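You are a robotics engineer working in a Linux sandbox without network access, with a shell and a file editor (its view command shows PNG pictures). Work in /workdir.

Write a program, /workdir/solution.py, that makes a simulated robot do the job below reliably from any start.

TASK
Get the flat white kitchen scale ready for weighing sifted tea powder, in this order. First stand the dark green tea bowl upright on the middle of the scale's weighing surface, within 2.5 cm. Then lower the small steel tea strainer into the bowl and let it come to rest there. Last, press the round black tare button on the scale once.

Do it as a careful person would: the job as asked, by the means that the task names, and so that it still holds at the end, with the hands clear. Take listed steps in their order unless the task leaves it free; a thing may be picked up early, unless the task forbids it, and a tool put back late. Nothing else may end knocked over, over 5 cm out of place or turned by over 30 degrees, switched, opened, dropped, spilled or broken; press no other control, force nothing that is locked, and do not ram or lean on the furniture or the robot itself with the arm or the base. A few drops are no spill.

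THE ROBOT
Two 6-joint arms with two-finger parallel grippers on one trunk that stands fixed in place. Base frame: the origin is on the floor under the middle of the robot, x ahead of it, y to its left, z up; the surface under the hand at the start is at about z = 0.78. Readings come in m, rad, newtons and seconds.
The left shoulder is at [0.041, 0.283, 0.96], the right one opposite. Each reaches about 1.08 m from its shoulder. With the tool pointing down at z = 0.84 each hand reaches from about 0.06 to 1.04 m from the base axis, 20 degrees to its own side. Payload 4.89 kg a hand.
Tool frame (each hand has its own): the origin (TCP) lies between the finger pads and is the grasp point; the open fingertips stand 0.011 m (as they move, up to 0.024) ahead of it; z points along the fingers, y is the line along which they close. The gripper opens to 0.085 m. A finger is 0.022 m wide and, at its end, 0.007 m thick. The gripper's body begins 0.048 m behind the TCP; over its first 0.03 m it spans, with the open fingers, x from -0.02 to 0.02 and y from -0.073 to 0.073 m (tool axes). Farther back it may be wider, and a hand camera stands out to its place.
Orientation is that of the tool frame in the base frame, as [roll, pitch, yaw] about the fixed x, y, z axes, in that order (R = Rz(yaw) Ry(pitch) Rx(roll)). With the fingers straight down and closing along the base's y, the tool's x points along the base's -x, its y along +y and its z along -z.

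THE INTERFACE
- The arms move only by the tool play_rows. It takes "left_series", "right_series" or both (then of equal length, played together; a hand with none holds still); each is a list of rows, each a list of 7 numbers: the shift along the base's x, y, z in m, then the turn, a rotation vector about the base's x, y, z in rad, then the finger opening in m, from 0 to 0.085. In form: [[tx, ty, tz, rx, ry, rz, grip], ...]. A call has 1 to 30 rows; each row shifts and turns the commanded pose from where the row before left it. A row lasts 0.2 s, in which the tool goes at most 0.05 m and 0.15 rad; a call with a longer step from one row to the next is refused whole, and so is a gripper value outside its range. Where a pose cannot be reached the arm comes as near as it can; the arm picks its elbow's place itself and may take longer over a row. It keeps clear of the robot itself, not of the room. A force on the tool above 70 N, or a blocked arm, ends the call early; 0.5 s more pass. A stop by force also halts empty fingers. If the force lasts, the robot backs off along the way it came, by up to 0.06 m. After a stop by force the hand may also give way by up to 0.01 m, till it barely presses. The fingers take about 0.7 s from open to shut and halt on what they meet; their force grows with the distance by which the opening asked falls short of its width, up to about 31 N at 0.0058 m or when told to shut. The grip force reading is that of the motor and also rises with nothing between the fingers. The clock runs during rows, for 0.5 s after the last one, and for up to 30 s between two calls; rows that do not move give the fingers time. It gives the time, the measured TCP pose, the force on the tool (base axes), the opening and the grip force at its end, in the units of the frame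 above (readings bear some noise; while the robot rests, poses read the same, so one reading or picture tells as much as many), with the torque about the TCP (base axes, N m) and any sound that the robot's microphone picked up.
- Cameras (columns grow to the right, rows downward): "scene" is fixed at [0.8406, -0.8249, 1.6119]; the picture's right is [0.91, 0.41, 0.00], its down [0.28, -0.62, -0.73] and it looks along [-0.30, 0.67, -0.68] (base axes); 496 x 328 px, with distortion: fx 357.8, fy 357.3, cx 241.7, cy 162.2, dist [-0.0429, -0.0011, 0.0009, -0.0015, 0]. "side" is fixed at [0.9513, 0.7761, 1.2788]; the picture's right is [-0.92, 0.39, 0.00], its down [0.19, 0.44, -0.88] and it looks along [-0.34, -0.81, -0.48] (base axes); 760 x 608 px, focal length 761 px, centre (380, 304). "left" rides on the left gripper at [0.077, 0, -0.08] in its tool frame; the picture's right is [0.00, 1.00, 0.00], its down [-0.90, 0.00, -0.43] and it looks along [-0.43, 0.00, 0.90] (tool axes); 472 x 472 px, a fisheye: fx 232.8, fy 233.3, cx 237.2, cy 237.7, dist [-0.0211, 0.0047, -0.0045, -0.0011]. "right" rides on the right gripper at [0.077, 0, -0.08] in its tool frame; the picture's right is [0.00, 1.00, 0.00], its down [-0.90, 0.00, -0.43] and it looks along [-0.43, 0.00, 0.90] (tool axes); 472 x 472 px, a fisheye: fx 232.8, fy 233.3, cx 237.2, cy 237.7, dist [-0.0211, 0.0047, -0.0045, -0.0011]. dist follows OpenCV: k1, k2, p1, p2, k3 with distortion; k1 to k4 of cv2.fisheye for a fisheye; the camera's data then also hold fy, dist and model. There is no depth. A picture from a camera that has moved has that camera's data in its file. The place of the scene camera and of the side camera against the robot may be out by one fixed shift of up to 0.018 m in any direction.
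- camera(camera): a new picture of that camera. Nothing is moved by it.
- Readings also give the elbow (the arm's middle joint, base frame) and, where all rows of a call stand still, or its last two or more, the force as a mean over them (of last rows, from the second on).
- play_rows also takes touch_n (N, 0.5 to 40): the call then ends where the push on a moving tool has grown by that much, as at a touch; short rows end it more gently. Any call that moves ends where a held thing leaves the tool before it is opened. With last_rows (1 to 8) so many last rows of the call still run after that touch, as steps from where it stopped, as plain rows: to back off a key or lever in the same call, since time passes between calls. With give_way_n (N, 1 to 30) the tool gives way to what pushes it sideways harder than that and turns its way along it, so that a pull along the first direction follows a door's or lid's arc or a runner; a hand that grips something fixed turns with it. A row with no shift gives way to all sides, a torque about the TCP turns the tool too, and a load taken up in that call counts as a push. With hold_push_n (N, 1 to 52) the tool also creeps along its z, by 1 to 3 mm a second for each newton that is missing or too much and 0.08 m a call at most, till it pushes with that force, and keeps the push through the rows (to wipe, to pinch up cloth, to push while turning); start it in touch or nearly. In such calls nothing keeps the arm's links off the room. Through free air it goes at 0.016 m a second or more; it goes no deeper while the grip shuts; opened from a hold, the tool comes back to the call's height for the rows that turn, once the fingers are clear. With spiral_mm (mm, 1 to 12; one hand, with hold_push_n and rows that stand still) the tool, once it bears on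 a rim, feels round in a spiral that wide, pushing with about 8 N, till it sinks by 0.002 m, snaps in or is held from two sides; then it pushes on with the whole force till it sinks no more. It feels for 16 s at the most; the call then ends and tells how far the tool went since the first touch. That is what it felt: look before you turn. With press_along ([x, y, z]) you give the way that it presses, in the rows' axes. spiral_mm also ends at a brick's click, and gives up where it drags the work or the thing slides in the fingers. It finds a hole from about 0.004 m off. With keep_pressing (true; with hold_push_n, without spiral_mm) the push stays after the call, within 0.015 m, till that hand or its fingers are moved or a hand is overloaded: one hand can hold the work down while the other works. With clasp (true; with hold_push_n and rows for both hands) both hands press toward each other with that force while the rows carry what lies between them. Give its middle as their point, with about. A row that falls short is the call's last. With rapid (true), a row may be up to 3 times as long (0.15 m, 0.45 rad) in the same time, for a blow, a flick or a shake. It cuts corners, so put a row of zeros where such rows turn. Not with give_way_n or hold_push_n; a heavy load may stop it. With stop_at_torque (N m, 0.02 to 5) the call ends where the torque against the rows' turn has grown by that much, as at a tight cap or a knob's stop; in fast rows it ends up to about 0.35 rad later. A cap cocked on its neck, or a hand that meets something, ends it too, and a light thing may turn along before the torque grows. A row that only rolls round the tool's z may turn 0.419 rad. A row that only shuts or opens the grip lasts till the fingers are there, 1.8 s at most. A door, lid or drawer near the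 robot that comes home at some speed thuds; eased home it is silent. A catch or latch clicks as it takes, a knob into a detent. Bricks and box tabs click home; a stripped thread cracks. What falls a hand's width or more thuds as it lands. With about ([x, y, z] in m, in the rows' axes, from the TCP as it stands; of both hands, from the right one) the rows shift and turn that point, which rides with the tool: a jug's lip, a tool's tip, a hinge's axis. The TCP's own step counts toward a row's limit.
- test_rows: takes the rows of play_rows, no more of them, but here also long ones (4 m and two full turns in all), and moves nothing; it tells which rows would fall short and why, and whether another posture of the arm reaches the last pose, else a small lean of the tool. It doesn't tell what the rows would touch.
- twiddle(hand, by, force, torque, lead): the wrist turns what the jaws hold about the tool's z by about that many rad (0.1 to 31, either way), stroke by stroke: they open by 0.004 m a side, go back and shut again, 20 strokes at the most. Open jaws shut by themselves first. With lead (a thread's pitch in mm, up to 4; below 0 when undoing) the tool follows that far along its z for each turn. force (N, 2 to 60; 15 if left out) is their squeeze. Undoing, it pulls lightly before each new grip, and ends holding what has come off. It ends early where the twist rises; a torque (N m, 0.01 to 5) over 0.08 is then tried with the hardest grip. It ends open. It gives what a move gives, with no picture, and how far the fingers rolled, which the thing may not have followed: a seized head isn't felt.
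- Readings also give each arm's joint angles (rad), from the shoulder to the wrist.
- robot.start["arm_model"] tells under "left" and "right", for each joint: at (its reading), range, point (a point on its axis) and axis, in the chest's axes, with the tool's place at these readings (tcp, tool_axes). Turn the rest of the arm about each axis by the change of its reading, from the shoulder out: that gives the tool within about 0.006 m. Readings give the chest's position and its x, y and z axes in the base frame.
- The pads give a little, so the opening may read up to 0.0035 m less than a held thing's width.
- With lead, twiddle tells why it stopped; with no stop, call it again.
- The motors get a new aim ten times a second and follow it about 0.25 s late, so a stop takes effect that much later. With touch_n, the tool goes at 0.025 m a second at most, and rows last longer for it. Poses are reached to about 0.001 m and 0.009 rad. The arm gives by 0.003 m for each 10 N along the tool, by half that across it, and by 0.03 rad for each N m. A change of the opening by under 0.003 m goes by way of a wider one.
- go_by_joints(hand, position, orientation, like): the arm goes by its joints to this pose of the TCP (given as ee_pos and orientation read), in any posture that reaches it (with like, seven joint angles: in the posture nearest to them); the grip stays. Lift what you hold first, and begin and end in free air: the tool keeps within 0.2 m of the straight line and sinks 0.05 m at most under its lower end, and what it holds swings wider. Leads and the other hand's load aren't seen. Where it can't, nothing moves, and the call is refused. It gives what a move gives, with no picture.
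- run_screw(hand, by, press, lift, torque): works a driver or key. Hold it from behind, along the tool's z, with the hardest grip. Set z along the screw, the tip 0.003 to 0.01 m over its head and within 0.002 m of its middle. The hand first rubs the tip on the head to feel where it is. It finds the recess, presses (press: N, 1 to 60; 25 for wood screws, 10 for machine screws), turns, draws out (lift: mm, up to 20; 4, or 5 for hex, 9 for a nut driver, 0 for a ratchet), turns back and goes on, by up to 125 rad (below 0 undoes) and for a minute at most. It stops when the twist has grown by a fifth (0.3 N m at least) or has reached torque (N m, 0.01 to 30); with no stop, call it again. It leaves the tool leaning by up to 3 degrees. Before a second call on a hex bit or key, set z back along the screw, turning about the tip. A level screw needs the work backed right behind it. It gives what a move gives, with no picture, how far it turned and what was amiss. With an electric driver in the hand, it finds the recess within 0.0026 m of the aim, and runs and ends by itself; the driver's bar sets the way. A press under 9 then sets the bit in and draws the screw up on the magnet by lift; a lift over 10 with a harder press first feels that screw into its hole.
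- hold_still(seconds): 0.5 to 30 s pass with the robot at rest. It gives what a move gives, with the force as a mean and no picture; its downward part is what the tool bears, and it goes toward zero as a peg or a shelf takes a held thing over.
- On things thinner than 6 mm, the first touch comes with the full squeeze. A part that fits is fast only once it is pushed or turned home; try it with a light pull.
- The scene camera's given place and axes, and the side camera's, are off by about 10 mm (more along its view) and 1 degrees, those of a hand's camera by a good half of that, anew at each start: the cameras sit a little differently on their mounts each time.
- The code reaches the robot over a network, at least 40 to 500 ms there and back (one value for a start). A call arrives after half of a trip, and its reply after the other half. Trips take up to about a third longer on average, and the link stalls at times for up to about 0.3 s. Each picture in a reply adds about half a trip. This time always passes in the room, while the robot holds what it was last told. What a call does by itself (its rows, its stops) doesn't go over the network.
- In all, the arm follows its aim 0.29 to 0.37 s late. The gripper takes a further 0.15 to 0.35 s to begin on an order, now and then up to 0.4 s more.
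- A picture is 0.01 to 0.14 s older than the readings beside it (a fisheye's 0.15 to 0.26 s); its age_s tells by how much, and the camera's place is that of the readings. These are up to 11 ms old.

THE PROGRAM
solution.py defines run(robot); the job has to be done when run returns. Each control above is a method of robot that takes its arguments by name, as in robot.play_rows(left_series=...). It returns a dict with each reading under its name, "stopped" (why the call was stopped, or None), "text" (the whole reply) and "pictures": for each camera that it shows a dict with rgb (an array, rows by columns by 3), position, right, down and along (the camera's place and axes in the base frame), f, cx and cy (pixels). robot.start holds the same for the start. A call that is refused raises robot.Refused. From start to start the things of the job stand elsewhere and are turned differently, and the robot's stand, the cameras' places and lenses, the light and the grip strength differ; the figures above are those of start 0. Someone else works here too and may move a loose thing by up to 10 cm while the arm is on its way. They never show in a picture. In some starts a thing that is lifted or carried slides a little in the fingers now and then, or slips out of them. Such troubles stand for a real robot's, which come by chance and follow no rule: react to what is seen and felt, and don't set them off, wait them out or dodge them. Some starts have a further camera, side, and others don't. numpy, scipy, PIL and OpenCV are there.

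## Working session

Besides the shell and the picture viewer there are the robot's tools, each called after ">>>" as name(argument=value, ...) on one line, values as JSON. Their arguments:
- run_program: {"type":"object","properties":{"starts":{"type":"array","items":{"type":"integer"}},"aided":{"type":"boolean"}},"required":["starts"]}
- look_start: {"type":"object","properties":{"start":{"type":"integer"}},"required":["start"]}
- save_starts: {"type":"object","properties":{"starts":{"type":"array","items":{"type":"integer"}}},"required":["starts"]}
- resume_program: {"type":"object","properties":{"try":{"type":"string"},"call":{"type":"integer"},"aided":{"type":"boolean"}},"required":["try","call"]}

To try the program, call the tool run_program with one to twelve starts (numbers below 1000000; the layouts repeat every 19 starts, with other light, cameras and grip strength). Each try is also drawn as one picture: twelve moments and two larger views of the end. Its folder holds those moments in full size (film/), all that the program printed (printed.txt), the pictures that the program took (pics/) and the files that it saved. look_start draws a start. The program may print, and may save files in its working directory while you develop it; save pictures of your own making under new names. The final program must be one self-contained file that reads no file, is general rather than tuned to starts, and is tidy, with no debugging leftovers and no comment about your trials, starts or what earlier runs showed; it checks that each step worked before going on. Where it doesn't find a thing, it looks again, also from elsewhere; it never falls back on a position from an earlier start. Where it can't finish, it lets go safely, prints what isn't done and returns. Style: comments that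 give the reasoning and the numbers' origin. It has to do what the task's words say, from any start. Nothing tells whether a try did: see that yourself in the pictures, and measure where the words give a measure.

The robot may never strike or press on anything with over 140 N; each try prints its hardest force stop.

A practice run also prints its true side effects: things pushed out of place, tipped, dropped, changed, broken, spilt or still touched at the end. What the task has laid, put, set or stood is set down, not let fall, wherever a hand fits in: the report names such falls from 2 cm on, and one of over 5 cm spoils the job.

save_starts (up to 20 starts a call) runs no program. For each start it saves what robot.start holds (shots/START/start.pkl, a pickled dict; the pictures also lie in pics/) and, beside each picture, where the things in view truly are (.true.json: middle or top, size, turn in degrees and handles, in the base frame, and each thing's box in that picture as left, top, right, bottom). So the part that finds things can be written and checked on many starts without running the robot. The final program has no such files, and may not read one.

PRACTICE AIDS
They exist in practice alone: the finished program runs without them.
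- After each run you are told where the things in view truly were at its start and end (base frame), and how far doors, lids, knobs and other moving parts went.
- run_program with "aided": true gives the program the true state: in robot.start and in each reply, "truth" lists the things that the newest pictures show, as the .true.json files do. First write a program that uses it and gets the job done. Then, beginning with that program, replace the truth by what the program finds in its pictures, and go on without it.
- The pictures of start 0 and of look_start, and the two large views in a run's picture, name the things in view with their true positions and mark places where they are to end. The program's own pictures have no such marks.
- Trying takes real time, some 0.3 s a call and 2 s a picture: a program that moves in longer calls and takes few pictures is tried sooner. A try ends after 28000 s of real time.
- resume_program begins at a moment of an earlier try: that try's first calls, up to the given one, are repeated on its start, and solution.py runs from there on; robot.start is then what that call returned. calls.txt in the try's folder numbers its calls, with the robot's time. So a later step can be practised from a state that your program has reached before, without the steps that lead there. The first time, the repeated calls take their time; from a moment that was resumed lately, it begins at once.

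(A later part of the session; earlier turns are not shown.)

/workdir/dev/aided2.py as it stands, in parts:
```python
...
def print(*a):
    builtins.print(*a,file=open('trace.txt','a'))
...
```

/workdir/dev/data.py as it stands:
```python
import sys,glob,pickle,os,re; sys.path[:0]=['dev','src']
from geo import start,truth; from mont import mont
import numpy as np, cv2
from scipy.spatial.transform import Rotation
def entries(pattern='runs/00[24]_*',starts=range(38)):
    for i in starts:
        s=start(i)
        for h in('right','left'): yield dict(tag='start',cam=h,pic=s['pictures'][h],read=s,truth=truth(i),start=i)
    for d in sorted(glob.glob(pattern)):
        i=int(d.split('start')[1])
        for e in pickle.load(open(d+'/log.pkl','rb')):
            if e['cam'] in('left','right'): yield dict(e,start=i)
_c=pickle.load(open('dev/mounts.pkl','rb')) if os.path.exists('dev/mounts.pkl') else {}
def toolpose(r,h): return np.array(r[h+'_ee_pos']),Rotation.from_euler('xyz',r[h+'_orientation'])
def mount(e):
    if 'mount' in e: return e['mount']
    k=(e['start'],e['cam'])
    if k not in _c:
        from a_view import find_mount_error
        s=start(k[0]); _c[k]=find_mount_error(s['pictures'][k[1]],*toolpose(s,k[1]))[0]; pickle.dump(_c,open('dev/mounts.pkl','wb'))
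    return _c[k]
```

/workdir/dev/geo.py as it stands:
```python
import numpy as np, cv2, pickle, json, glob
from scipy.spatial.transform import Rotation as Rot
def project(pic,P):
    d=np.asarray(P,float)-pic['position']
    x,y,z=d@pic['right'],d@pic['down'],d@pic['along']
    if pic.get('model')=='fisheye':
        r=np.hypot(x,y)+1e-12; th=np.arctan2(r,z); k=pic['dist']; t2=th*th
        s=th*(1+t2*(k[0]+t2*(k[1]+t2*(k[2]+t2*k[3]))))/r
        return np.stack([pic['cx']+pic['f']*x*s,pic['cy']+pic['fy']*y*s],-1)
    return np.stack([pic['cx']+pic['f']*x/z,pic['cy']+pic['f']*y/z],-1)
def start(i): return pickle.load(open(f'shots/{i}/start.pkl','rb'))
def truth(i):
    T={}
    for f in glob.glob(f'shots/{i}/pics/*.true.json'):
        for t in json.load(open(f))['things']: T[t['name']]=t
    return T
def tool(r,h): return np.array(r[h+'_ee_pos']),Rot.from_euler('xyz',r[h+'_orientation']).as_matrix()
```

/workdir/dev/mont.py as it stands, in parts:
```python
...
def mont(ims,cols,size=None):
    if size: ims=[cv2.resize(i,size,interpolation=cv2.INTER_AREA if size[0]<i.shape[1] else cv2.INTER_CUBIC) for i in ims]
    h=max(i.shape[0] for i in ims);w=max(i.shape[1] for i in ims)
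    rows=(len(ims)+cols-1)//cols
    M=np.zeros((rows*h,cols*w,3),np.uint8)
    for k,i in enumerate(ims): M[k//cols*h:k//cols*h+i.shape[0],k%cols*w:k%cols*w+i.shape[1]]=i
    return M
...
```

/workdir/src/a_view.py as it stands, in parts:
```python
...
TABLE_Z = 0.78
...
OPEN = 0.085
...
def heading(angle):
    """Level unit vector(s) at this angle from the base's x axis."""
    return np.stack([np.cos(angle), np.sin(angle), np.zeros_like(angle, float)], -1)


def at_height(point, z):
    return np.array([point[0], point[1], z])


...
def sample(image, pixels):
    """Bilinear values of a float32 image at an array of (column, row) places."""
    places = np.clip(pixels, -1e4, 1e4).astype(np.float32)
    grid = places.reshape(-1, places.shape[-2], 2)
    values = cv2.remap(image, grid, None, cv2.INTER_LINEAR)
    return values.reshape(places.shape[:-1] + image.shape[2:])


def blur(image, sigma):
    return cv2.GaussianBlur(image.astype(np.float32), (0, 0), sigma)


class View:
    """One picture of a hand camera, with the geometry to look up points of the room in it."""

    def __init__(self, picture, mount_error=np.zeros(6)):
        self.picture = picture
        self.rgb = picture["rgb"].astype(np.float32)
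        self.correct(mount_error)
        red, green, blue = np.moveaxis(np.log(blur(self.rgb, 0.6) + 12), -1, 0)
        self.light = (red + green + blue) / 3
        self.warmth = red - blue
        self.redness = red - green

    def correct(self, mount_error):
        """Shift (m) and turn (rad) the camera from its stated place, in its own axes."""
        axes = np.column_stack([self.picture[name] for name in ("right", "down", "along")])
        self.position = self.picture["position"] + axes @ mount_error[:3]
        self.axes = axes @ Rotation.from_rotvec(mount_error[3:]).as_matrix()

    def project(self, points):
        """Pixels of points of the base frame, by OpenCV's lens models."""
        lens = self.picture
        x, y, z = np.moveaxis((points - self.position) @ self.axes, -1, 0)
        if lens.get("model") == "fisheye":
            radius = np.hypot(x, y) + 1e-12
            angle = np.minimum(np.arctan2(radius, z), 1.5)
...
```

View /workdir/dev/v.png

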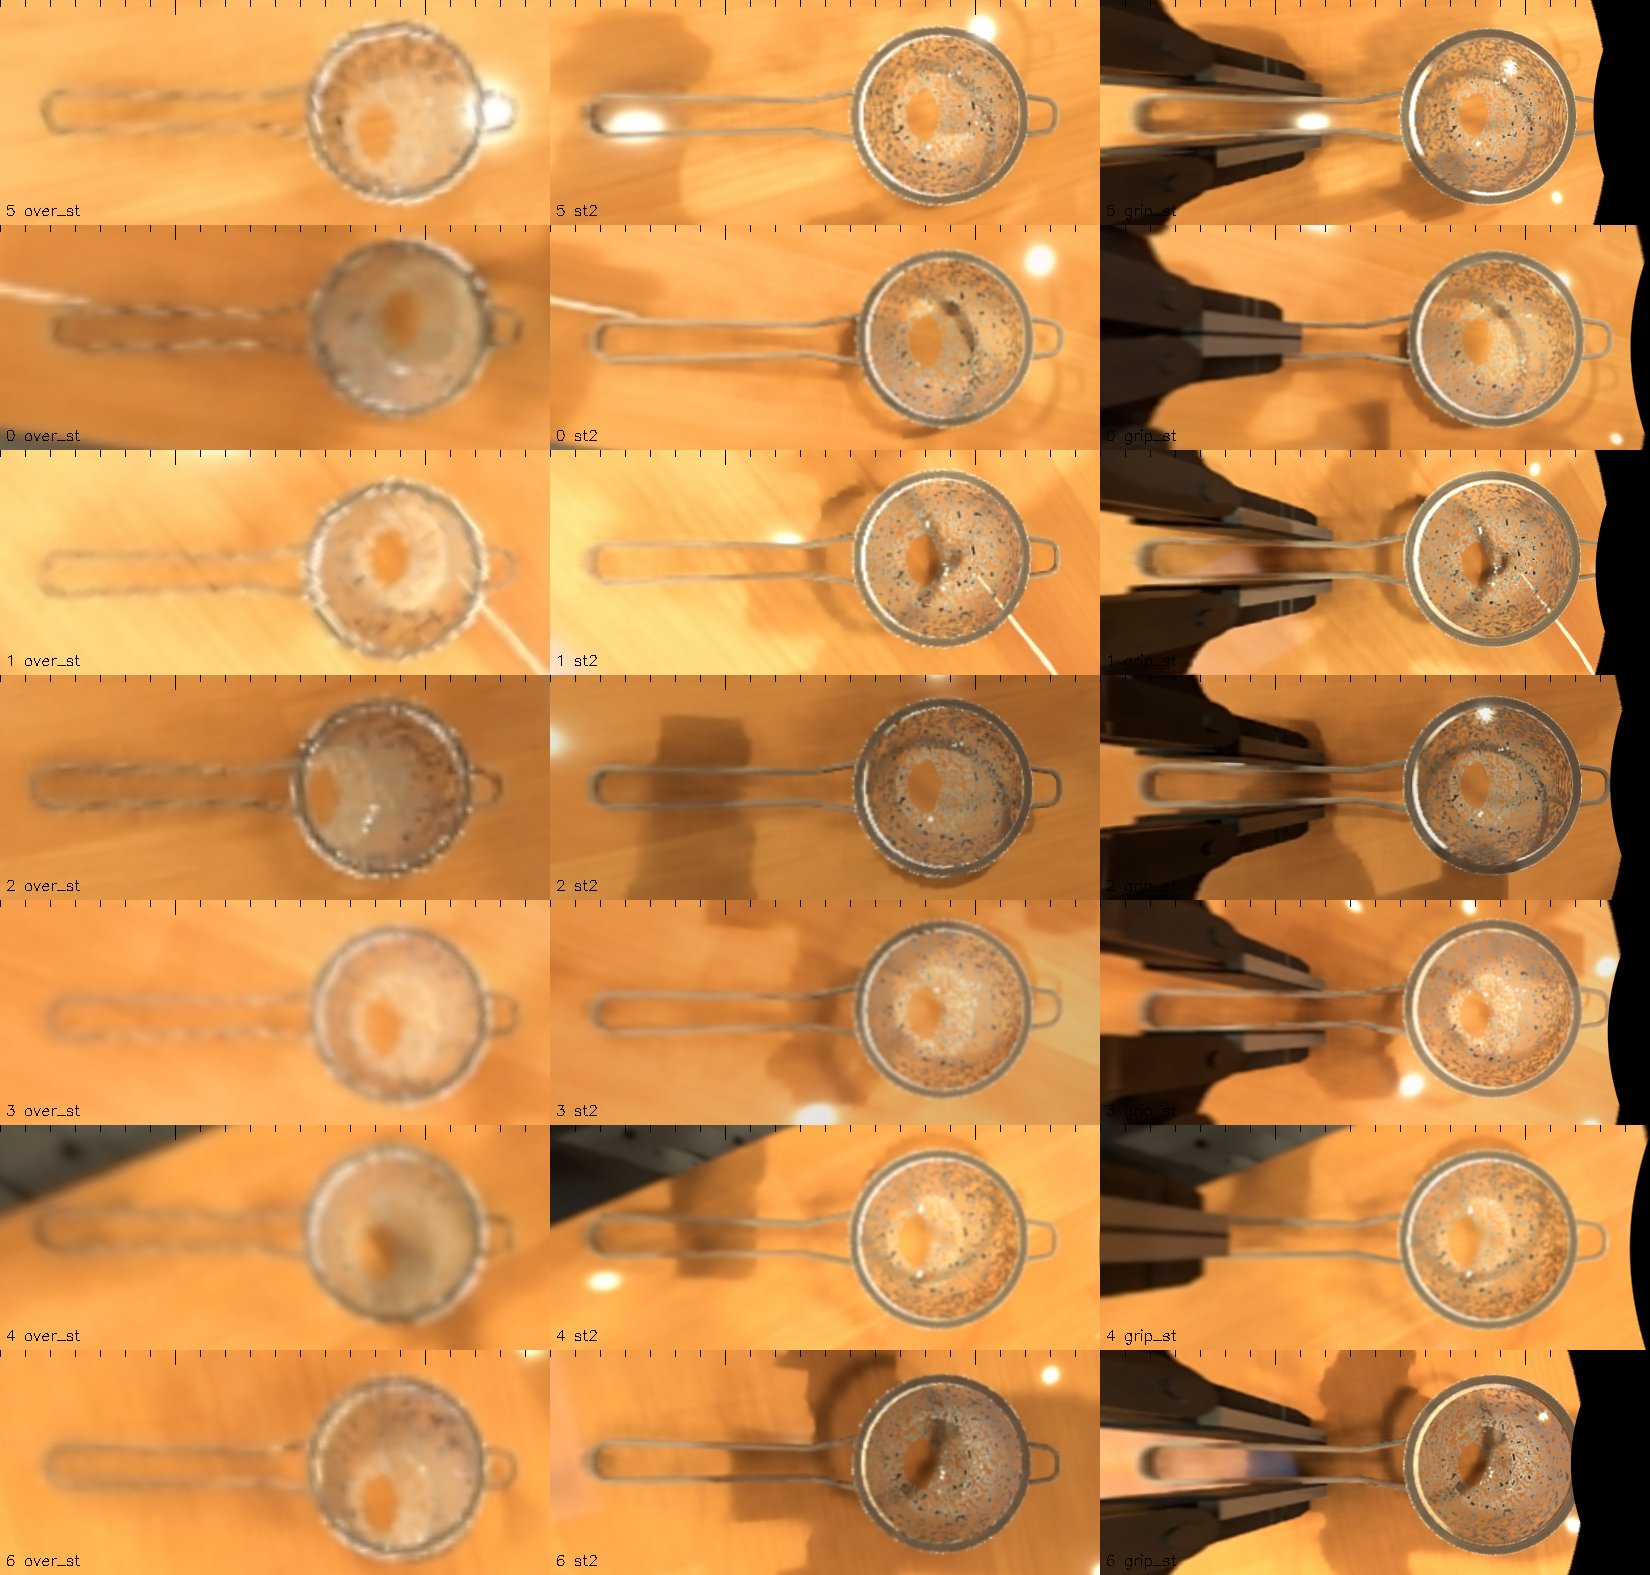

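```bash
cd /workdir; python3 - <<'E'
s=open('src/a_view.py').read()
s=s.replace('''    def __init__(self, picture, mount_error=np.zeros(6)):''','''    def __init__(self, picture, mount_error=np.zeros(6), hand=None):''')
s=s.replace('''        self.redness = red - green
''','''        self.redness = red - green
        self.usable = np.ones(self.light.shape, np.float32)
        if picture.get("model") == "fisheye":
            rows, columns = np.indices(self.light.shape)
            self.usable[np.hypot(columns - picture["cx"], rows - picture["cy"]) > 1.02 * picture["f"]] = 0

    def hide(self, corners):
        """Mark what lies behind the convex body with these corners as not seen."""
        outline = cv2.convexHull(self.project(corners).round().astype(np.int32))
        cv2.fillConvexPoly(self.usable, outline, 0)

    def read(self, image, points):
        return sample(image, self.project(points))
''').replace(", hand=None","")
s=s.replace('''    grid = places.reshape(-1, places.shape[-2], 2)
    values = cv2.remap(image, grid, None, cv2.INTER_LINEAR)
''','''    values = cv2.remap(image, places.reshape(len(places), -1, 2), None, cv2.INTER_LINEAR)
''')
s+='''

def tip_reach(opening):
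    return 0.024 - 0.013 * (opening / OPEN) ** 2.5


def hide_gripper(view, position, rotation, opening):
    inner, tip = opening / 2 - 0.002, tip_reach(opening) + 0.002
    for side in (1, -1):
        pad = [(inner, tip), (inner + 0.012, tip), (inner + 0.018, tip - 0.04), (inner, tip - 0.046)]
        links = [(inner, tip - 0.04), (inner + 0.034, tip - 0.036), (0.078, -0.06), (0.01, -0.07)]
        palm = [(0, -0.056), (0.04, -0.056), (0.078, -0.06), (0.06, -0.11), (0, -0.11)]
        for profile, half_width in ((pad, 0.013), (links, 0.02), (palm, 0.035)):
            corners = [(x, side * y, z) for y, z in profile for x in np.linspace(-half_width, half_width, 3)]
            view.hide(rotation.apply(corners) + position)
'''
open('src/a_view.py','w').write(s)
E
cat > src/b_find.py <<'E'
from a_view import *
from collections import namedtuple

BOWL_RADIUS = 0.0605
BOWL_HEIGHT = 0.057
SCALE_HALF = np.array([0.11, 0.085])
SCALE_TOP = TABLE_Z + 0.018
BUTTON = np.array([-0.086, -0.055, 0.003])
PAN = np.array([0.018, 0, 0])
RING_RADIUS = 0.0335
RING_HEIGHT = 0.035
LYING_SLOPE = np.radians(14)


class Pose(namedtuple("Pose", "x y z yaw slope roll score")):
    @property
    def position(self):
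        return np.array(self[:3])

    @property
    def rotation(self):
        return Rotation.from_euler("ZYX", [self.yaw, -self.slope, self.roll])

    def place(self, points):
        return self.rotation.apply(points) + self.position


def place_all(poses, points):
    """Model points under each of several poses (rows of x, y, z, yaw, slope, roll)."""
    matrices = Rotation.from_euler("ZYX", poses[:, 3:] * [1, -1, 1]).as_matrix()
    return points @ matrices.transpose(0, 2, 1) + poses[:, None, :3]


def climb(score, guesses, steps, rounds=12):
    values = score(guesses)
    best, value = guesses[values.argmax()], values.max()
    random = np.random.default_rng(0)
    for size in np.geomspace(1, 0.06, rounds):
        trials = best + size * np.array(steps) * random.standard_normal((100, 6))
        values = score(trials)
        if values.max() > value:
            best, value = trials[values.argmax()], values.max()
    return Pose(*best, float(value))


def level_grid(centre, reach, step):
    offsets = np.arange(-reach, reach + step / 2, step)
    x, y = np.meshgrid(offsets, offsets, indexing="ij")
    return np.stack([x, y, 0 * x], -1) + centre


def peaks(scores, grid, count, spacing):
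    top = np.argwhere(scores == ndimage.maximum_filter(scores, spacing))
    top = top[np.argsort(-scores[tuple(top.T)])[:count]]
    return grid[tuple(top.T)]


def circle(radius, count):
    return radius * heading(np.arange(count) * 2 * np.pi / count)


def around(plan, radius, step):
    """Copies of a map, shifted so that each cell holds the values on a circle round it."""
    return np.array([cv2.warpAffine(plan, np.array([[1, 0, -y], [0, 1, -x]]), plan.shape[::-1])
                     for x, y, _ in circle(radius / step, 24)])


def seen_mean(evidence, seen, axis=-1):
    return (evidence * seen).sum(axis) / np.maximum(seen.sum(axis), 0.6 * seen.shape[axis])


# ---- strainer
def steel_evidence(view, line, *sides):
    pixels = [view.project(points) for points in (line, *sides)]
    warmth, light, usable = (np.array([sample(image, place) for place in pixels])
                             for image in (view.warmth, view.light, view.usable))
    greyer = (warmth[1:] - warmth[0]).min(0) / 0.12
    lighter = (light[0] - light[1:]).min(0) / 0.4
    return seen_mean(np.tanh(np.where(light[1:].max(0) < 4.2, lighter, greyer)), usable.min(0))


WIRES = np.array([(x, y, 0) for y in (-0.0063, 0.0063) for x in np.linspace(-0.132, -0.054, 16)])


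def strainer_parts(view, poses):
    aside = np.array([0, 0.004, 0])
    ring = steel_evidence(view, *(place_all(poses, circle(r, 36)) for r in (RING_RADIUS, RING_RADIUS + 0.0035)))
    wires = steel_evidence(view, *(place_all(poses, WIRES + k * aside) for k in (0, 1, -1)))
    return ring, wires


def strainer_score(view, poses):
    ring, wires = strainer_parts(view, poses)
    return (ring + wires + 2 * np.minimum(ring, wires)) / 4


def find_strainer(view, centre, reach, slope=LYING_SLOPE):
    step = 0.002
    grid = level_grid(centre, reach + 0.04, step)
    warmth, usable = view.read(view.warmth, grid), view.read(view.usable, grid)
    greyer = around(warmth, RING_RADIUS + 0.006, step) - around(warmth, RING_RADIUS - 0.002, step)
    rings = seen_mean(np.tanh(greyer / 0.12), around(usable, RING_RADIUS + 0.006, step), 0)
    nudges = level_grid(np.zeros(3), 0.002, 0.002).reshape(-1, 3)
    found = []
    for ring in peaks(rings, grid, 6, 15):
        guesses = np.array([[*(ring + nudge), yaw, slope, 0] for nudge in nudges
                            for yaw in np.radians(np.arange(0, 360, 1.5))])
        found.append(climb(lambda poses: strainer_score(view, poses), guesses, [0.002, 0.002, 0, 0.02, 0, 0], 6))
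    return found


# ---- bowl
def bowl_evidence(inside, outside):
    (light_in, red_in), (light_out, red_out) = inside, outside
    return np.tanh((light_out - light_in) / 0.5)


def bowl_score(view, poses):
    inner, outer, wall = (view.project(place_all(poses, circle(BOWL_RADIUS + extra, 48))) for extra in (-0.005, 0.003, -0.012))
    darker = np.tanh((sample(view.light, outer) - sample(view.light, inner)) / 0.8)
    return seen_mean(darker, sample(view.usable, outer) * sample(view.usable, inner))


def find_bowl(view, centre, reach):
    step = 0.003
    grid = level_grid(centre, reach + 0.07, step)
    light, usable = view.read(view.light, grid), view.read(view.usable, grid)
    darker = around(light, BOWL_RADIUS + 0.005, step) - around(light, BOWL_RADIUS - 0.007, step)
    discs = seen_mean(np.tanh(darker / 0.5), around(usable, BOWL_RADIUS + 0.005, step) * around(usable, BOWL_RADIUS - 0.007, step), 0)
    return [climb(lambda poses: bowl_score(view, poses), np.array([[*disc, 0, 0, 0]]), [0.003, 0.003, 0, 0, 0, 0], 6)
            for disc in peaks(discs, grid, 3, 21)]


# ---- scale
def scale_outline(margin):
    length, width = SCALE_HALF
    ends = [(side * (length + margin), y, 0) for side in (1, -1) for y in np.linspace(-0.8, 0.8, 10) * width]
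    flanks = [(x, side * (width + margin), 0) for side in (1, -1) for x in np.linspace(-0.85, 0.85, 13) * length]
    return np.array(ends + flanks)


def whiteness(view):
    return view.light - 3 * np.abs(view.redness)


def scale_score(view, white, poses, margin):
    inner, outer, button, beside = (view.project(place_all(poses, points)) for points in (
        scale_outline(-margin), scale_outline(margin), BUTTON + circle(0.006, 12), BUTTON + circle(0.016, 12)))
    edge = seen_mean(np.tanh((sample(white, inner) - sample(white, outer)) / 0.8), sample(view.usable, inner) * sample(view.usable, outer))
    dot = seen_mean(np.tanh((sample(view.light, beside) - sample(view.light, button)) / 0.6), sample(view.usable, button))
    return 0.75 * edge + 0.25 * dot


def find_scale(view, centre, reach):
    step = 0.005
    white = whiteness(view)
    grid = level_grid(at_height(centre, SCALE_TOP), reach + 0.14, step)
    plan, usable = view.read(white, grid), view.read(view.usable, grid)
    pale = (view.read(view.redness, grid) < 0.17) & (view.read(view.light, grid) > 4.6)
    plan = np.where(pale, 1, -1).astype(np.float32) * usable
    cells = level_grid(np.zeros(3), 0.16, step)
    guesses = []
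    for yaw in np.radians(np.arange(0, 180, 6)):
        beyond = (np.abs(cells @ Rotation.from_euler("z", yaw).as_matrix())[..., :2] - SCALE_HALF).max(-1)
        inside, border = (beyond < 0) & (beyond > -0.03), (beyond >= 0) & (beyond < 0.02)
        match = cv2.filter2D(plan, -1, inside / inside.sum() - border / border.sum(), borderType=cv2.BORDER_CONSTANT)
        guesses.append((match.max(), *peaks(match, grid, 1, 3)[0], yaw))
    _, *middle, yaw = max(guesses)
    found = []
    for turn in (0, np.pi):
        rough = climb(lambda poses: scale_score(view, white, poses, 0.006), np.array([[*middle, yaw + turn, 0, 0]]), [0.006, 0.006, 0, 0.05, 0, 0], 6)
        found.append(climb(lambda poses: scale_score(view, white, poses, 0.003), np.array([rough[:6]]), [0.002, 0.002, 0, 0.02, 0, 0], 6))
    return found
E
cat >> dev/data.py <<'E'
def view_of(e,M):
    v=M.View(e['pic'],mount(e)); h=e['cam']; M.hide_gripper(v,*toolpose(e['read'],h),max(0,e['read'][h+'_width'])); return v
E
cat > dev/t_find.py <<'E'
from data import *; import b_find as M; from b_find import *
import time,collections
what=sys.argv[1]; R=collections.defaultdict(list); t0=time.time(); n=0
for e in entries():
    T=e['truth']; key=(e['cam'],e['tag'])
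    if what=='st' and e['cam']=='right' and e['tag'] in('start','over_st','st1','st2'):
        v=view_of(e,M); t=T['tea strainer']; yaw=np.radians(t['yaw']); c=np.array(t['handles'][0])+.0844*heading(yaw)
        F=find_strainer(v,at_height(v.position,.815),.35)
    elif what=='bo' and e['tag'] in('start','over_bowl','near_bowl','left_pan','left_pan2','end') and key!=('right','start'):
        v=view_of(e,M); c=np.array(T['tea bowl']['centre']); yaw=0
        F=find_bowl(v,at_height(v.position+[.15,0,0],c[2]+.027),.35)
    elif what=='sc' and e['tag'] in('start','over_pan','left_pan','left_pan2','end','btn1','btn2'):
        v=view_of(e,M); c=np.array(T['kitchen scale pan']['top'])-PAN; yaw=0
        F=find_scale(v,v.position+[.15,0,0],.35)
    else: continue
    n+=1
    F.sort(key=lambda p:-p.score); b=F[0]
    d=(b.position-c)[:2]*1000; dy=np.degrees((b.yaw-yaw+np.pi)%(2*np.pi)-np.pi)
    if np.hypot(*d)>12 or abs(dy)>5: print('BAD',e['start'],key,d.round(1),round(dy,1),[round(p.score,2) for p in F])
    else: R[key].append([*d,dy,b.score,F[1].score])
for k,r in R.items():
    r=np.array(r); print(k,len(r),'mean',r[:,:3].mean(0).round(1),'max',abs(r[:,:3]).max(0).round(1),'score min',r[:,3].min().round(2),'second max',r[:,4].max().round(2))
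print((time.time()-t0)/n)
E
for w in st bo sc; do python3 dev/t_find.py $w; done
```

```text
BAD 0 ('right', 'start') [10.2 11.3] -171.4 [0.22, 0.16, 0.15, 0.12, 0.12, 0.03]
BAD 1 ('right', 'start') [399.2 557.6] -98.3 [0.21, 0.16, 0.16, 0.11, 0.07, 0.05]
BAD 3 ('right', 'start') [421.5 325.3] -2.0 [0.13, 0.11, 0.11, 0.11, 0.09, 0.07]
BAD 4 ('right', 'start') [500.6 523.8] 160.4 [0.21, 0.12, 0.12, 0.1, 0.08, 0.07]
BAD 7 ('right', 'start') [ 7.5 11.7] 85.4 [0.14, 0.12, 0.12, 0.12, 0.11, 0.07]
BAD 8 ('right', 'start') [320.7 341.9] 33.9 [0.2, 0.11, 0.1, 0.1, 0.09, 0.08]
BAD 11 ('right', 'start') [ 1.5 -1.3] -79.2 [0.29, 0.21, 0.19, 0.13, 0.12, 0.08]
BAD 13 ('right', 'start') [468.2 459.3] -2.8 [0.14, 0.13, 0.12, 0.12, 0.1, 0.06]
BAD 19 ('right', 'start') [504.7 575.2] 7.0 [0.19, 0.18, 0.17, 0.11, 0.1, 0.1]
BAD 20 ('right', 'start') [248.4 604.6] -29.8 [0.14, 0.13, 0.13, 0.12, 0.09, 0.05]
BAD 23 ('right', 'start') [-79.6 246.5] 35.3 [0.12, 0.12, 0.12, 0.1, 0.09, 0.04]
BAD 27 ('right', 'start') [328.9 341. ] 34.7 [0.22, 0.14, 0.11, 0.1, 0.08, 0.06]
BAD 28 ('right', 'start') [476.5 651.6] -84.0 [0.15, 0.15, 0.11, 0.09, 0.09, 0.09]
BAD 30 ('right', 'start') [4.5 0.4] -79.3 [0.32, 0.18, 0.12, 0.11, 0.05, -0.0]
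BAD 32 ('right', 'start') [371.2 651.1] -41.4 [0.13, 0.13, 0.13, 0.12, 0.08, 0.07]
BAD 34 ('right', 'start') [504.5 604.7] -64.2 [0.16, 0.13, 0.11, 0.11, 0.09, 0.07]
BAD 36 ('right', 'start') [529.2 515. ] -88.3 [0.19, 0.13, 0.11, 0.11, 0.11, 0.09]
BAD 1 ('right', 'st1') [-1.5 -1. ] -128.7 [0.45, 0.22, 0.14, 0.12, 0.11, 0.05]
('right', 'start') 21 mean [ 2.2  0.8 -0.1] max [11.6  4.9  1. ] score min 0.24 second max 0.34
('right', 'over_st') 9 mean [ 0.4 -2.1  0.4] max [5.2 5.1 1.2] score min 0.37 second max 0.46
('right', 'st1') 8 mean [ 0.  -0.6  0. ] max [1.4 3.4 1.1] score min 0.58 second max 0.37
('right', 'st2') 9 mean [-0.3  0.4  0.1] max [2.3 3.1 1.6] score min 0.72 second max 0.45
0.3469497167147123
BAD 1 ('left', 'start') [-12.1   1. ] 0.0 [0.52, 0.38, 0.34]
BAD 2 ('left', 'start') [-19.3  -2.8] 0.0 [0.51, 0.3, 0.3]
BAD 6 ('left', 'start') [13.  -2.7] 0.0 [0.57, 0.37, 0.24]
BAD 13 ('left', 'start') [-14.1  -3.4] 0.0 [0.39, 0.27, 0.26]
BAD 14 ('left', 'start') [11.7 -4.7] 0.0 [0.56, 0.26, 0.24]
BAD 17 ('left', 'start') [-408.6 -333.7] 0.0 [0.27, 0.22, 0.21]
BAD 19 ('left', 'start') [-22.7   1.4] 0.0 [0.43, 0.24, 0.22]
BAD 20 ('left', 'start') [-12.1  -0.2] 0.0 [0.47, 0.2, 0.18]
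BAD 21 ('left', 'start') [-24.    0.1] 0.0 [0.41, 0.33, 0.24]
BAD 30 ('left', 'start') [13.2  0.9] 0.0 [0.57, 0.33, 0.23]
BAD 32 ('left', 'start') [-12.5   3.1] 0.0 [0.57, 0.32, 0.25]
BAD 36 ('left', 'start') [-15.7   2.4] 0.0 [0.58, 0.26, 0.24]
BAD 37 ('left', 'start') [-13.1  -6. ] 0.0 [0.49, 0.3, 0.24]
BAD 1 ('left', 'left_pan') [-334.4 -413.5] 0.0 [0.42, 0.33, 0.27]
BAD 1 ('right', 'end') [ -43.8 -451.7] 0.0 [0.25, 0.22, 0.21]
BAD 8 ('left', 'near_bowl') [-15.5  12.8] 0.0 [0.66, 0.36, 0.36]
('left', 'start') 25 mean [-3.  -0.6  0. ] max [11.6  5.8  0. ] score min 0.31 second max 0.34
('left', 'over_bowl') 9 mean [1.4 0.4 0. ] max [5.8 5.3 0. ] score min 0.68 second max 0.42
('left', 'near_bowl') 8 mean [-0.2  2.1  0. ] max [5.1 9.7 0. ] score min 0.64 second max 0.35
('left', 'left_pan') 8 mean [1.6 0.1 0. ] max [3.2 3.3 0. ] score min 0.89 second max 0.46
('left', 'left_pan2') 9 mean [0.8 0.3 0. ] max [3.7 3.2 0. ] score min 0.51 second max 0.37
('right', 'end') 8 mean [-2.8 -1.   0. ] max [6.6 4.5 0. ] score min 0.69 second max 0.3
0.07298436796808817
BAD 1 ('left', 'start') [-467.5   45.4] 82.1 [0.26, 0.23]
BAD 10 ('left', 'start') [-317.7   90.8] 1.5 [0.31, 0.29]
BAD 17 ('left', 'start') [-29.4 -23.1] -90.8 [0.44, 0.44]
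BAD 21 ('left', 'start') [-279.7  132.2] 91.3 [0.36, 0.34]
BAD 23 ('left', 'start') [-300.    87.7] -0.8 [0.25, 0.25]
BAD 34 ('left', 'start') [-445.     7.6] -94.1 [0.31, 0.3]
('right', 'start') 38 mean [-0.9 -1.5  0. ] max [5.2 4.8 0.7] score min 0.79 second max 0.7
('left', 'start') 32 mean [-1.2  3.3 -0.2] max [ 6.7 10.4  1. ] score min 0.45 second max 0.63
('left', 'over_pan') 9 mean [ 3.3 -0.4 -0.8] max [5.  2.3 1.8] score min 0.75 second max 0.64
('left', 'left_pan') 9 mean [1.7 1.1 0.4] max [4.1 1.9 1.1] score min 0.67 second max 0.64
('left', 'left_pan2') 9 mean [ 1.1 -0.   0.1] max [5.  1.8 0.5] score min 0.82 second max 0.66
('right', 'btn1') 9 mean [-0.2 -0.5  0.1] max [2. 2. 1.] score min 0.75 second max 0.76
('right', 'btn2') 9 mean [-0.1 -0.7  0.1] max [2.8 2.  1. ] score min 0.74 second max 0.7
('right', 'end') 9 mean [-0.9 -0.3  0.4] max [3.8 2.6 0.9] score min 0.7 second max 0.69
0.11760947520916279
```

```bash
cd /workdir; cat > dev/t_ch.py <<'E'
from data import *; import b_find as M; from b_find import *
ims=[]
for e in entries(starts=[]):
    if (e['start'],e['tag']) in((1,'st1'),(1,'over_st'),(3,'over_st'),(8,'over_st'),(3,'end'),(5,'end')):
        v=view_of(e,M); t=e['truth']['tea strainer']
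        R=Rotation.from_euler('z',t['yaw'],degrees=True)*Rotation.from_euler('y',-14+t['tilt'],degrees=True)
        X,Y=np.meshgrid(np.arange(-.07,.15,.0007),np.arange(-.045,.045,.0007))
        P=R.apply(np.stack([X,Y,0*X],-1).reshape(-1,3)).reshape(*X.shape,3)+t['handles'][0]
        ims.append(v.read(v.rgb,P)[:,:,::-1].astype(np.uint8))
        for ch,g in((-v.warmth,300),(-v.redness,700),(v.light,400)):
            a=v.read(ch,P); ims.append(np.dstack([np.clip(110+g*(a-np.median(a)),0,255).astype(np.uint8)]*3))
cv2.imwrite('dev/v.png',mont(ims,4))
E
python3 dev/t_ch.py
```

```text
(no output)
```

View /workdir/dev/v.png

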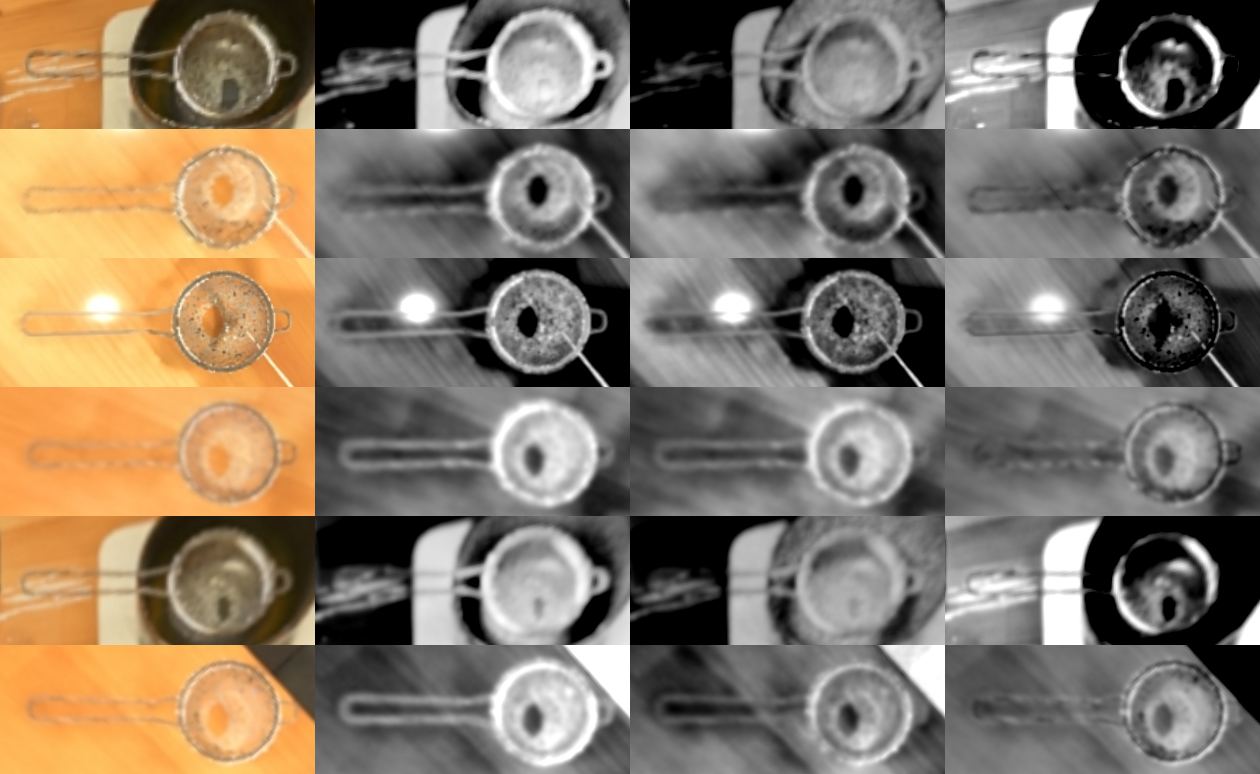

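```bash
cd /workdir; python3 - <<'E'
s=open('src/b_find.py').read()
a=s.index('def steel_evidence'); b=s.index('# ---- bowl')
s=s[:a]+'''def steel_evidence(view, line, *sides):
    pixels = [view.project(points) for points in (line, *sides)]
    warmth, redness, light, usable = (np.array([sample(image, place) for place in pixels])
                                      for image in (view.warmth, view.redness, view.light, view.usable))
    on_dark = light[1:].max(0) < 4.2
    on_white = (redness[1:].max(0) < 0.14) & (light[1:].min(0) > 4.8)
    contrast = np.select([on_dark, on_white],
                         [(light[0] - light[1:]).min(0) / 0.4, (light[1:] - light[0]).min(0) / 0.15],
                         (warmth[1:] - warmth[0]).min(0) / 0.1)
    return np.tanh(contrast), usable.min(0)


WIRE = np.array([(x, 0.0063, 0) for x in np.linspace(-0.132, -0.054, 16)])


def ring_score(view, poses):
    return seen_mean(*steel_evidence(view, *(place_all(poses, circle(r, 36)) for r in (RING_RADIUS, RING_RADIUS + 0.0035))))


def strainer_score(view, poses):
    aside = np.array([0, 0.004, 0])
    parts = [ring_score(view, poses)] + [
        seen_mean(*steel_evidence(view, *(place_all(poses, wire + k * aside) for k in (0, 1, -1))))
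        for wire in (WIRE, WIRE * [1, -1, 1])]
    return (parts[0] + np.mean(parts, 0) + 2 * np.min(parts, 0)) / 4


def find_strainer(view, centre, reach, slope=LYING_SLOPE):
    step = 0.002
    grid = level_grid(centre, reach + 0.04, step)
    warmth, usable = view.read(view.warmth, grid), view.read(view.usable, grid)
    greyer = around(warmth, RING_RADIUS + 0.005, step) - around(warmth, RING_RADIUS - 0.001, step)
    rings = seen_mean(np.tanh(greyer / 0.12), around(usable, RING_RADIUS + 0.005, step), 0)
    nudges = level_grid(np.zeros(3), 0.002, 0.002).reshape(-1, 3)
    found = []
    for middle in peaks(rings, grid, 4, 15):
        ring = climb(lambda poses: ring_score(view, poses), np.array([[*middle, 0, 0, 0]]), [0.002, 0.002, 0, 0, 0.1, 0.1], 4)
        guesses = np.array([[*(ring.position + nudge), yaw, slope, 0] for nudge in nudges
                            for yaw in np.radians(np.arange(0, 360, 1.0))])
        found.append(climb(lambda poses: strainer_score(view, poses), guesses, [0.001, 0.001, 0, 0.015, 0, 0], 6))
    return found


'''+s[b:]
open('src/b_find.py','w').write(s)
E
python3 dev/t_find.py st | grep -v "BAD.*'start'"
cat > dev/t_carve.py <<'E'
from data import *; import b_find as M; from b_find import *
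import collections
V=collections.defaultdict(list); TT={}
for e in entries(starts=range(9)):
    if e['tag'] in('start','over_bowl'): V[e['start']].append(view_of(e,M)); TT[e['start']]=e['truth']
ims=[];ims2=[]
def bare(v):
    wood=(v.redness>.2)&(v.light>4)&(v.usable>0)
    ref=blur(v.warmth*wood,25)/(blur(wood,25)+1e-6)
    f=v.light-2*v.redness
    rough=np.sqrt(blur((f-blur(f,2))**2,2))
    return (wood&(v.warmth>.8*ref)),rough
for i,vs in V.items():
    c=np.array(TT[i]['plastic cup']['centre']); g=level_grid(at_height(c+[.15,-.1,0],.78),.36,.008)
    Z=np.arange(.005,.25,.01); P=g[:,:,None]+Z[:,None]*UP
    free=np.zeros(P.shape[:-1])
    for v in vs:
        b,r=bare(v); b=cv2.morphologyEx(b.astype(np.uint8),cv2.MORPH_OPEN,np.ones((5,5)))
        free+=v.read(b.astype(np.float32),P)>.9
        if i in(1,3,8): ims2.append(np.where(b[...,None]>0,v.rgb*[.3,1,.3],v.rgb)[:380,:,::-1].astype(np.uint8))
    H=np.cumprod(free<1,-1).sum(-1)*.01
    im=cv2.resize(cv2.applyColorMap((H*1000).astype(np.uint8),cv2.COLORMAP_TURBO),None,fx=3,fy=3,interpolation=0)
    q=(c-g[0,0])/.008*3+1; cv2.circle(im,(int(q[1]),int(q[0])),int(.049/.008*3),(255,255,255),1); ims.append(im)
a=mont(ims,5); b=mont(ims2,3); cv2.imwrite('dev/v.png',np.vstack([a,cv2.resize(b,(a.shape[1],int(b.shape[0]*a.shape[1]/b.shape[1])))]))
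E
python3 dev/t_carve.py
```

```text
BAD 2 ('right', 'over_st') [-3.1 11.9] 0.9 [0.46, 0.17, 0.11, 0.1]
('right', 'start') 19 mean [ 2.2  0.8 -0.3] max [8.1 6.7 2.2] score min 0.37 second max 0.33
('right', 'over_st') 8 mean [ 0.5 -1.6  0.3] max [4.9 3.9 1.5] score min 0.42 second max 0.23
('right', 'st1') 9 mean [ 0.1 -0.3 -0.1] max [2.1 3.  0.7] score min 0.6 second max 0.39
('right', 'st2') 9 mean [-0.2  0.3 -0. ] max [1.6 3.  1.6] score min 0.8 second max 0.48
0.42320459072406474
```

View /workdir/dev/v.png

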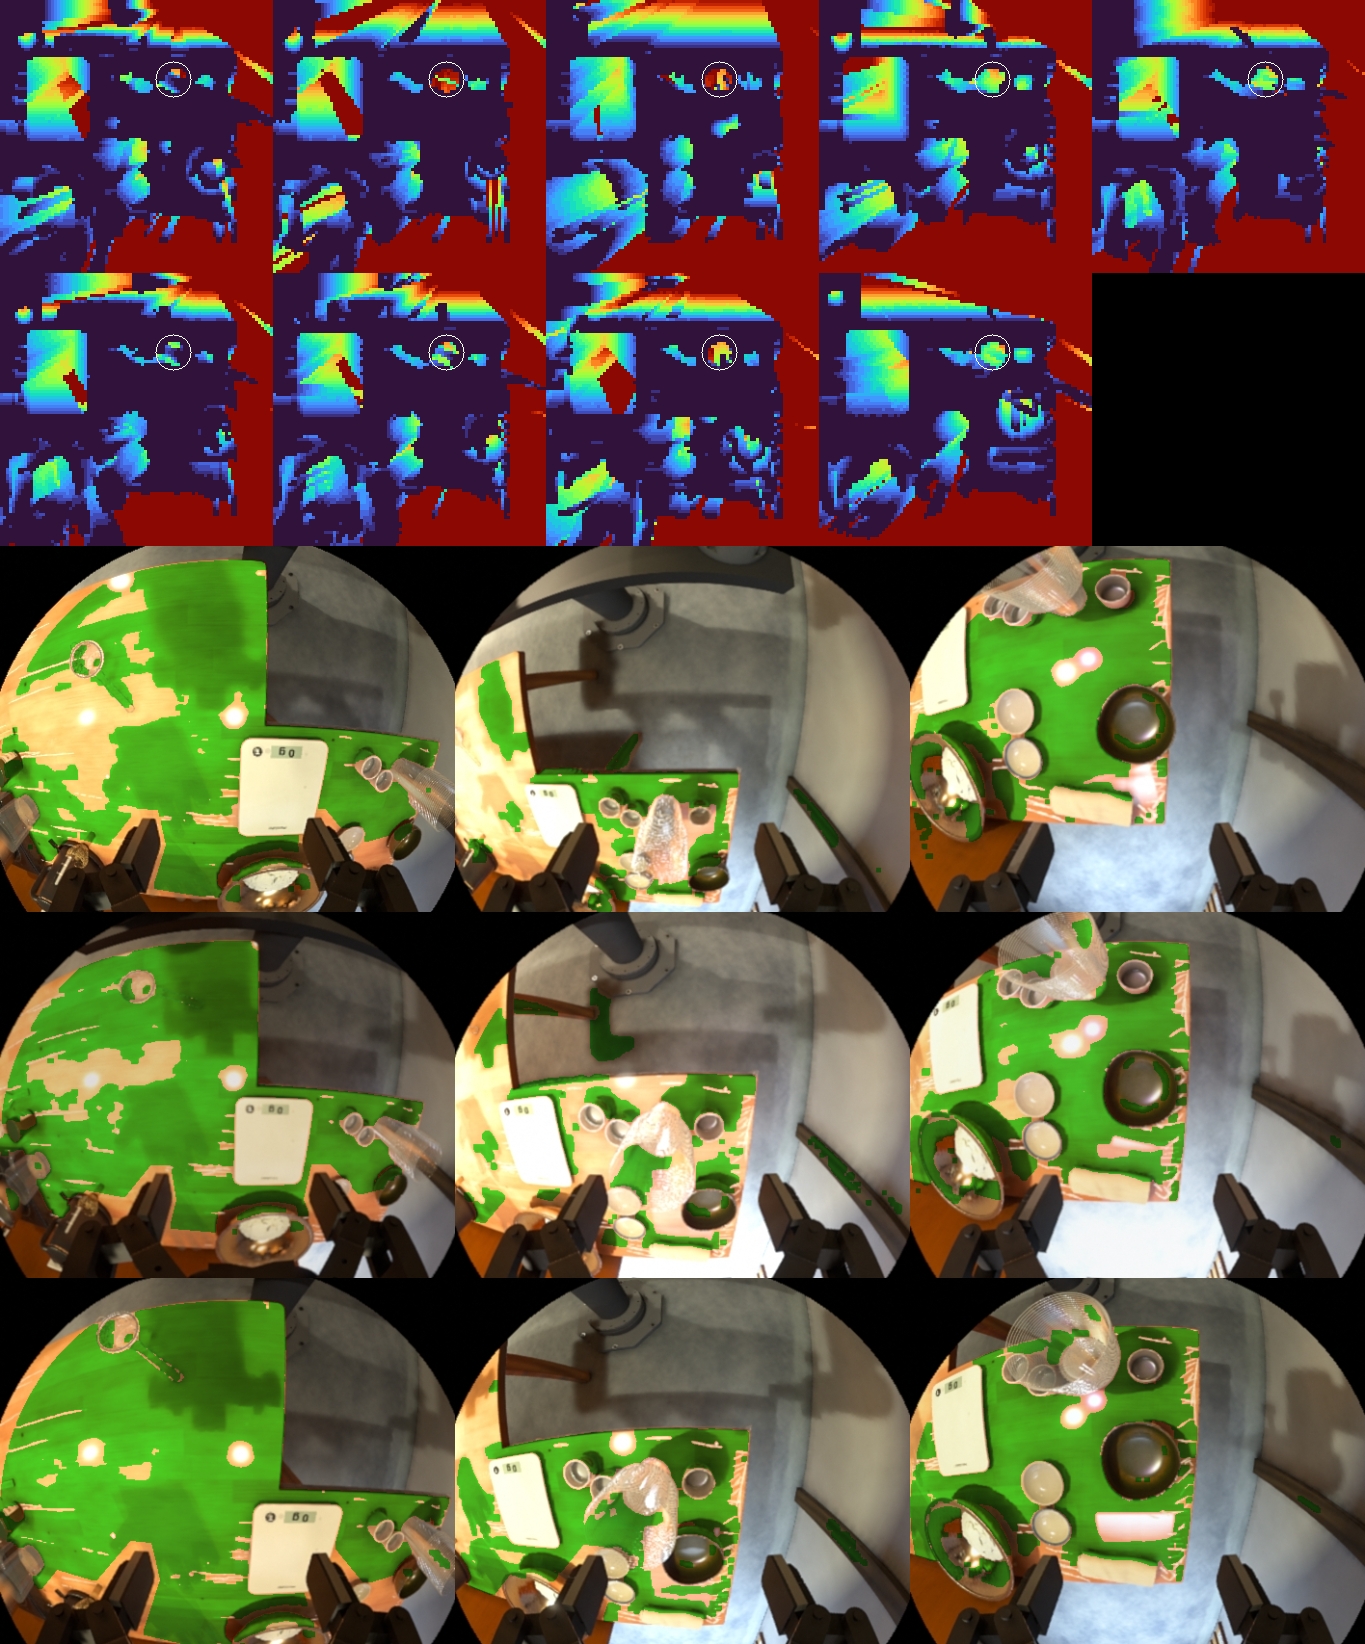

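```bash
cd /workdir; cat > dev/t_stack.py <<'E'
from data import *; import b_find as M; from b_find import *
import collections
V=collections.defaultdict(list); TT={}
for e in entries():
    if e['tag'] in('start','over_bowl'): V[e['start']].append(view_of(e,M)); TT[e['start']]=e['truth']
def ribbed(v):
    grey=np.log(v.rgb[...,1:].mean(-1)+40)
    fine=blur(np.abs(blur(grey,.5)-blur(grey,1.3)),1.0)
    return cv2.medianBlur(np.clip(fine/0.012*255,0,255).astype(np.uint8),13).astype(np.float32)/255
ims=[];ims2=[]
for i,vs in V.items():
    c=np.array(TT[i]['plastic cup']['centre']); g=level_grid(at_height(c+[.12,-.05,0],.78),.32,.008)
    Z=np.linspace(.02,.18,9); col=np.array([z*UP+o for z in Z for o in circle(.012+.1*z,5)]); P=g[:,:,None]+col
    S=[]
    for v in vs:
        r=ribbed(v); u=v.read(v.usable,P); S.append((v.read(r,P)*u+.45*(1-u)).mean(-1))
        if i in(3,8,16,1): ims2.append(cv2.resize(np.dstack([r*255]*3).astype(np.uint8),(162,162)))
    S=np.exp(np.log(np.array(S)+.05).mean(0))
    pk=peaks(S,g,2,15); sc=np.sort(S[S==ndimage.maximum_filter(S,15)])[::-1][:2]
    print(i,len(vs),((pk[0]-c)[:2]*1000).round(),sc.round(2),end=' | ' if i%3<2 else '\n')
    if i<21: ims.append(cv2.resize(cv2.applyColorMap(np.clip(S*240,0,255).astype(np.uint8),cv2.COLORMAP_TURBO),None,fx=2,fy=2,interpolation=0))
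cv2.imwrite('dev/v.png',mont(ims+ims2,8))
E
python3 dev/t_stack.py
```

```text
0 3 [40. 30.] [1.   0.84] | 1 3 [24. 30.] [1.02 0.87] | 2 3 [-8. 22.] [0.99 0.76]
3 3 [24. 30.] [0.98 0.82] | 4 3 [  8. -26.] [1.01 0.92] | 5 3 [24. -2.] [1.02 0.84]
6 3 [24. -2.] [1.04 0.83] | 7 3 [ 24. -10.] [0.97 0.87] | 8 3 [16. 22.] [1.   0.97]
9 2 [-16. -66.] [1.02 1.01] | 10 2 [  8. -10.] [1.05 1.05] | 11 2 [-16.   6.] [1.04 0.97]
12 2 [32.  6.] [1.01 0.93] | 13 2 [-16.  14.] [1.01 0.84] | 14 2 [-8. 22.] [1.02 0.93]
15 2 [-8. 14.] [1.04 1.  ] | 16 2 [-8. 38.] [0.96 0.86] | 17 2 [ 16. -34.] [1.02 0.9 ]
18 2 [ 224. -362.] [1.   0.98] | 19 2 [ -72. -258.] [0.9  0.86] | 20 2 [-16.  22.] [0.99 0.88]
21 2 [-24. -26.] [0.99 0.96] | 22 2 [-16. -58.] [0.96 0.95] | 23 2 [-24.  22.] [0.97 0.91]
24 2 [ 168. -306.] [0.94 0.93] | 25 2 [ 16. -26.] [1.04 0.87] | 26 2 [-24. -66.] [0.97 0.88]
27 2 [-8. 14.] [1.05 1.05] | 28 2 [-24. -74.] [0.96 0.94] | 29 2 [24. 14.] [1.05 0.92]
30 2 [  8. -26.] [1.03 0.89] | 31 2 [-24. -18.] [1.04 1.  ] | 32 2 [-24.  14.] [0.97 0.97]
33 2 [24. 22.] [1.05 0.92] | 34 2 [ -8. -10.] [1.04 0.95] | 35 2 [ -72. -274.] [0.97 0.93]
36 2 [-16.  22.] [1.02 0.93] | 37 2 [40. 30.] [1.03 0.94] | 
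```

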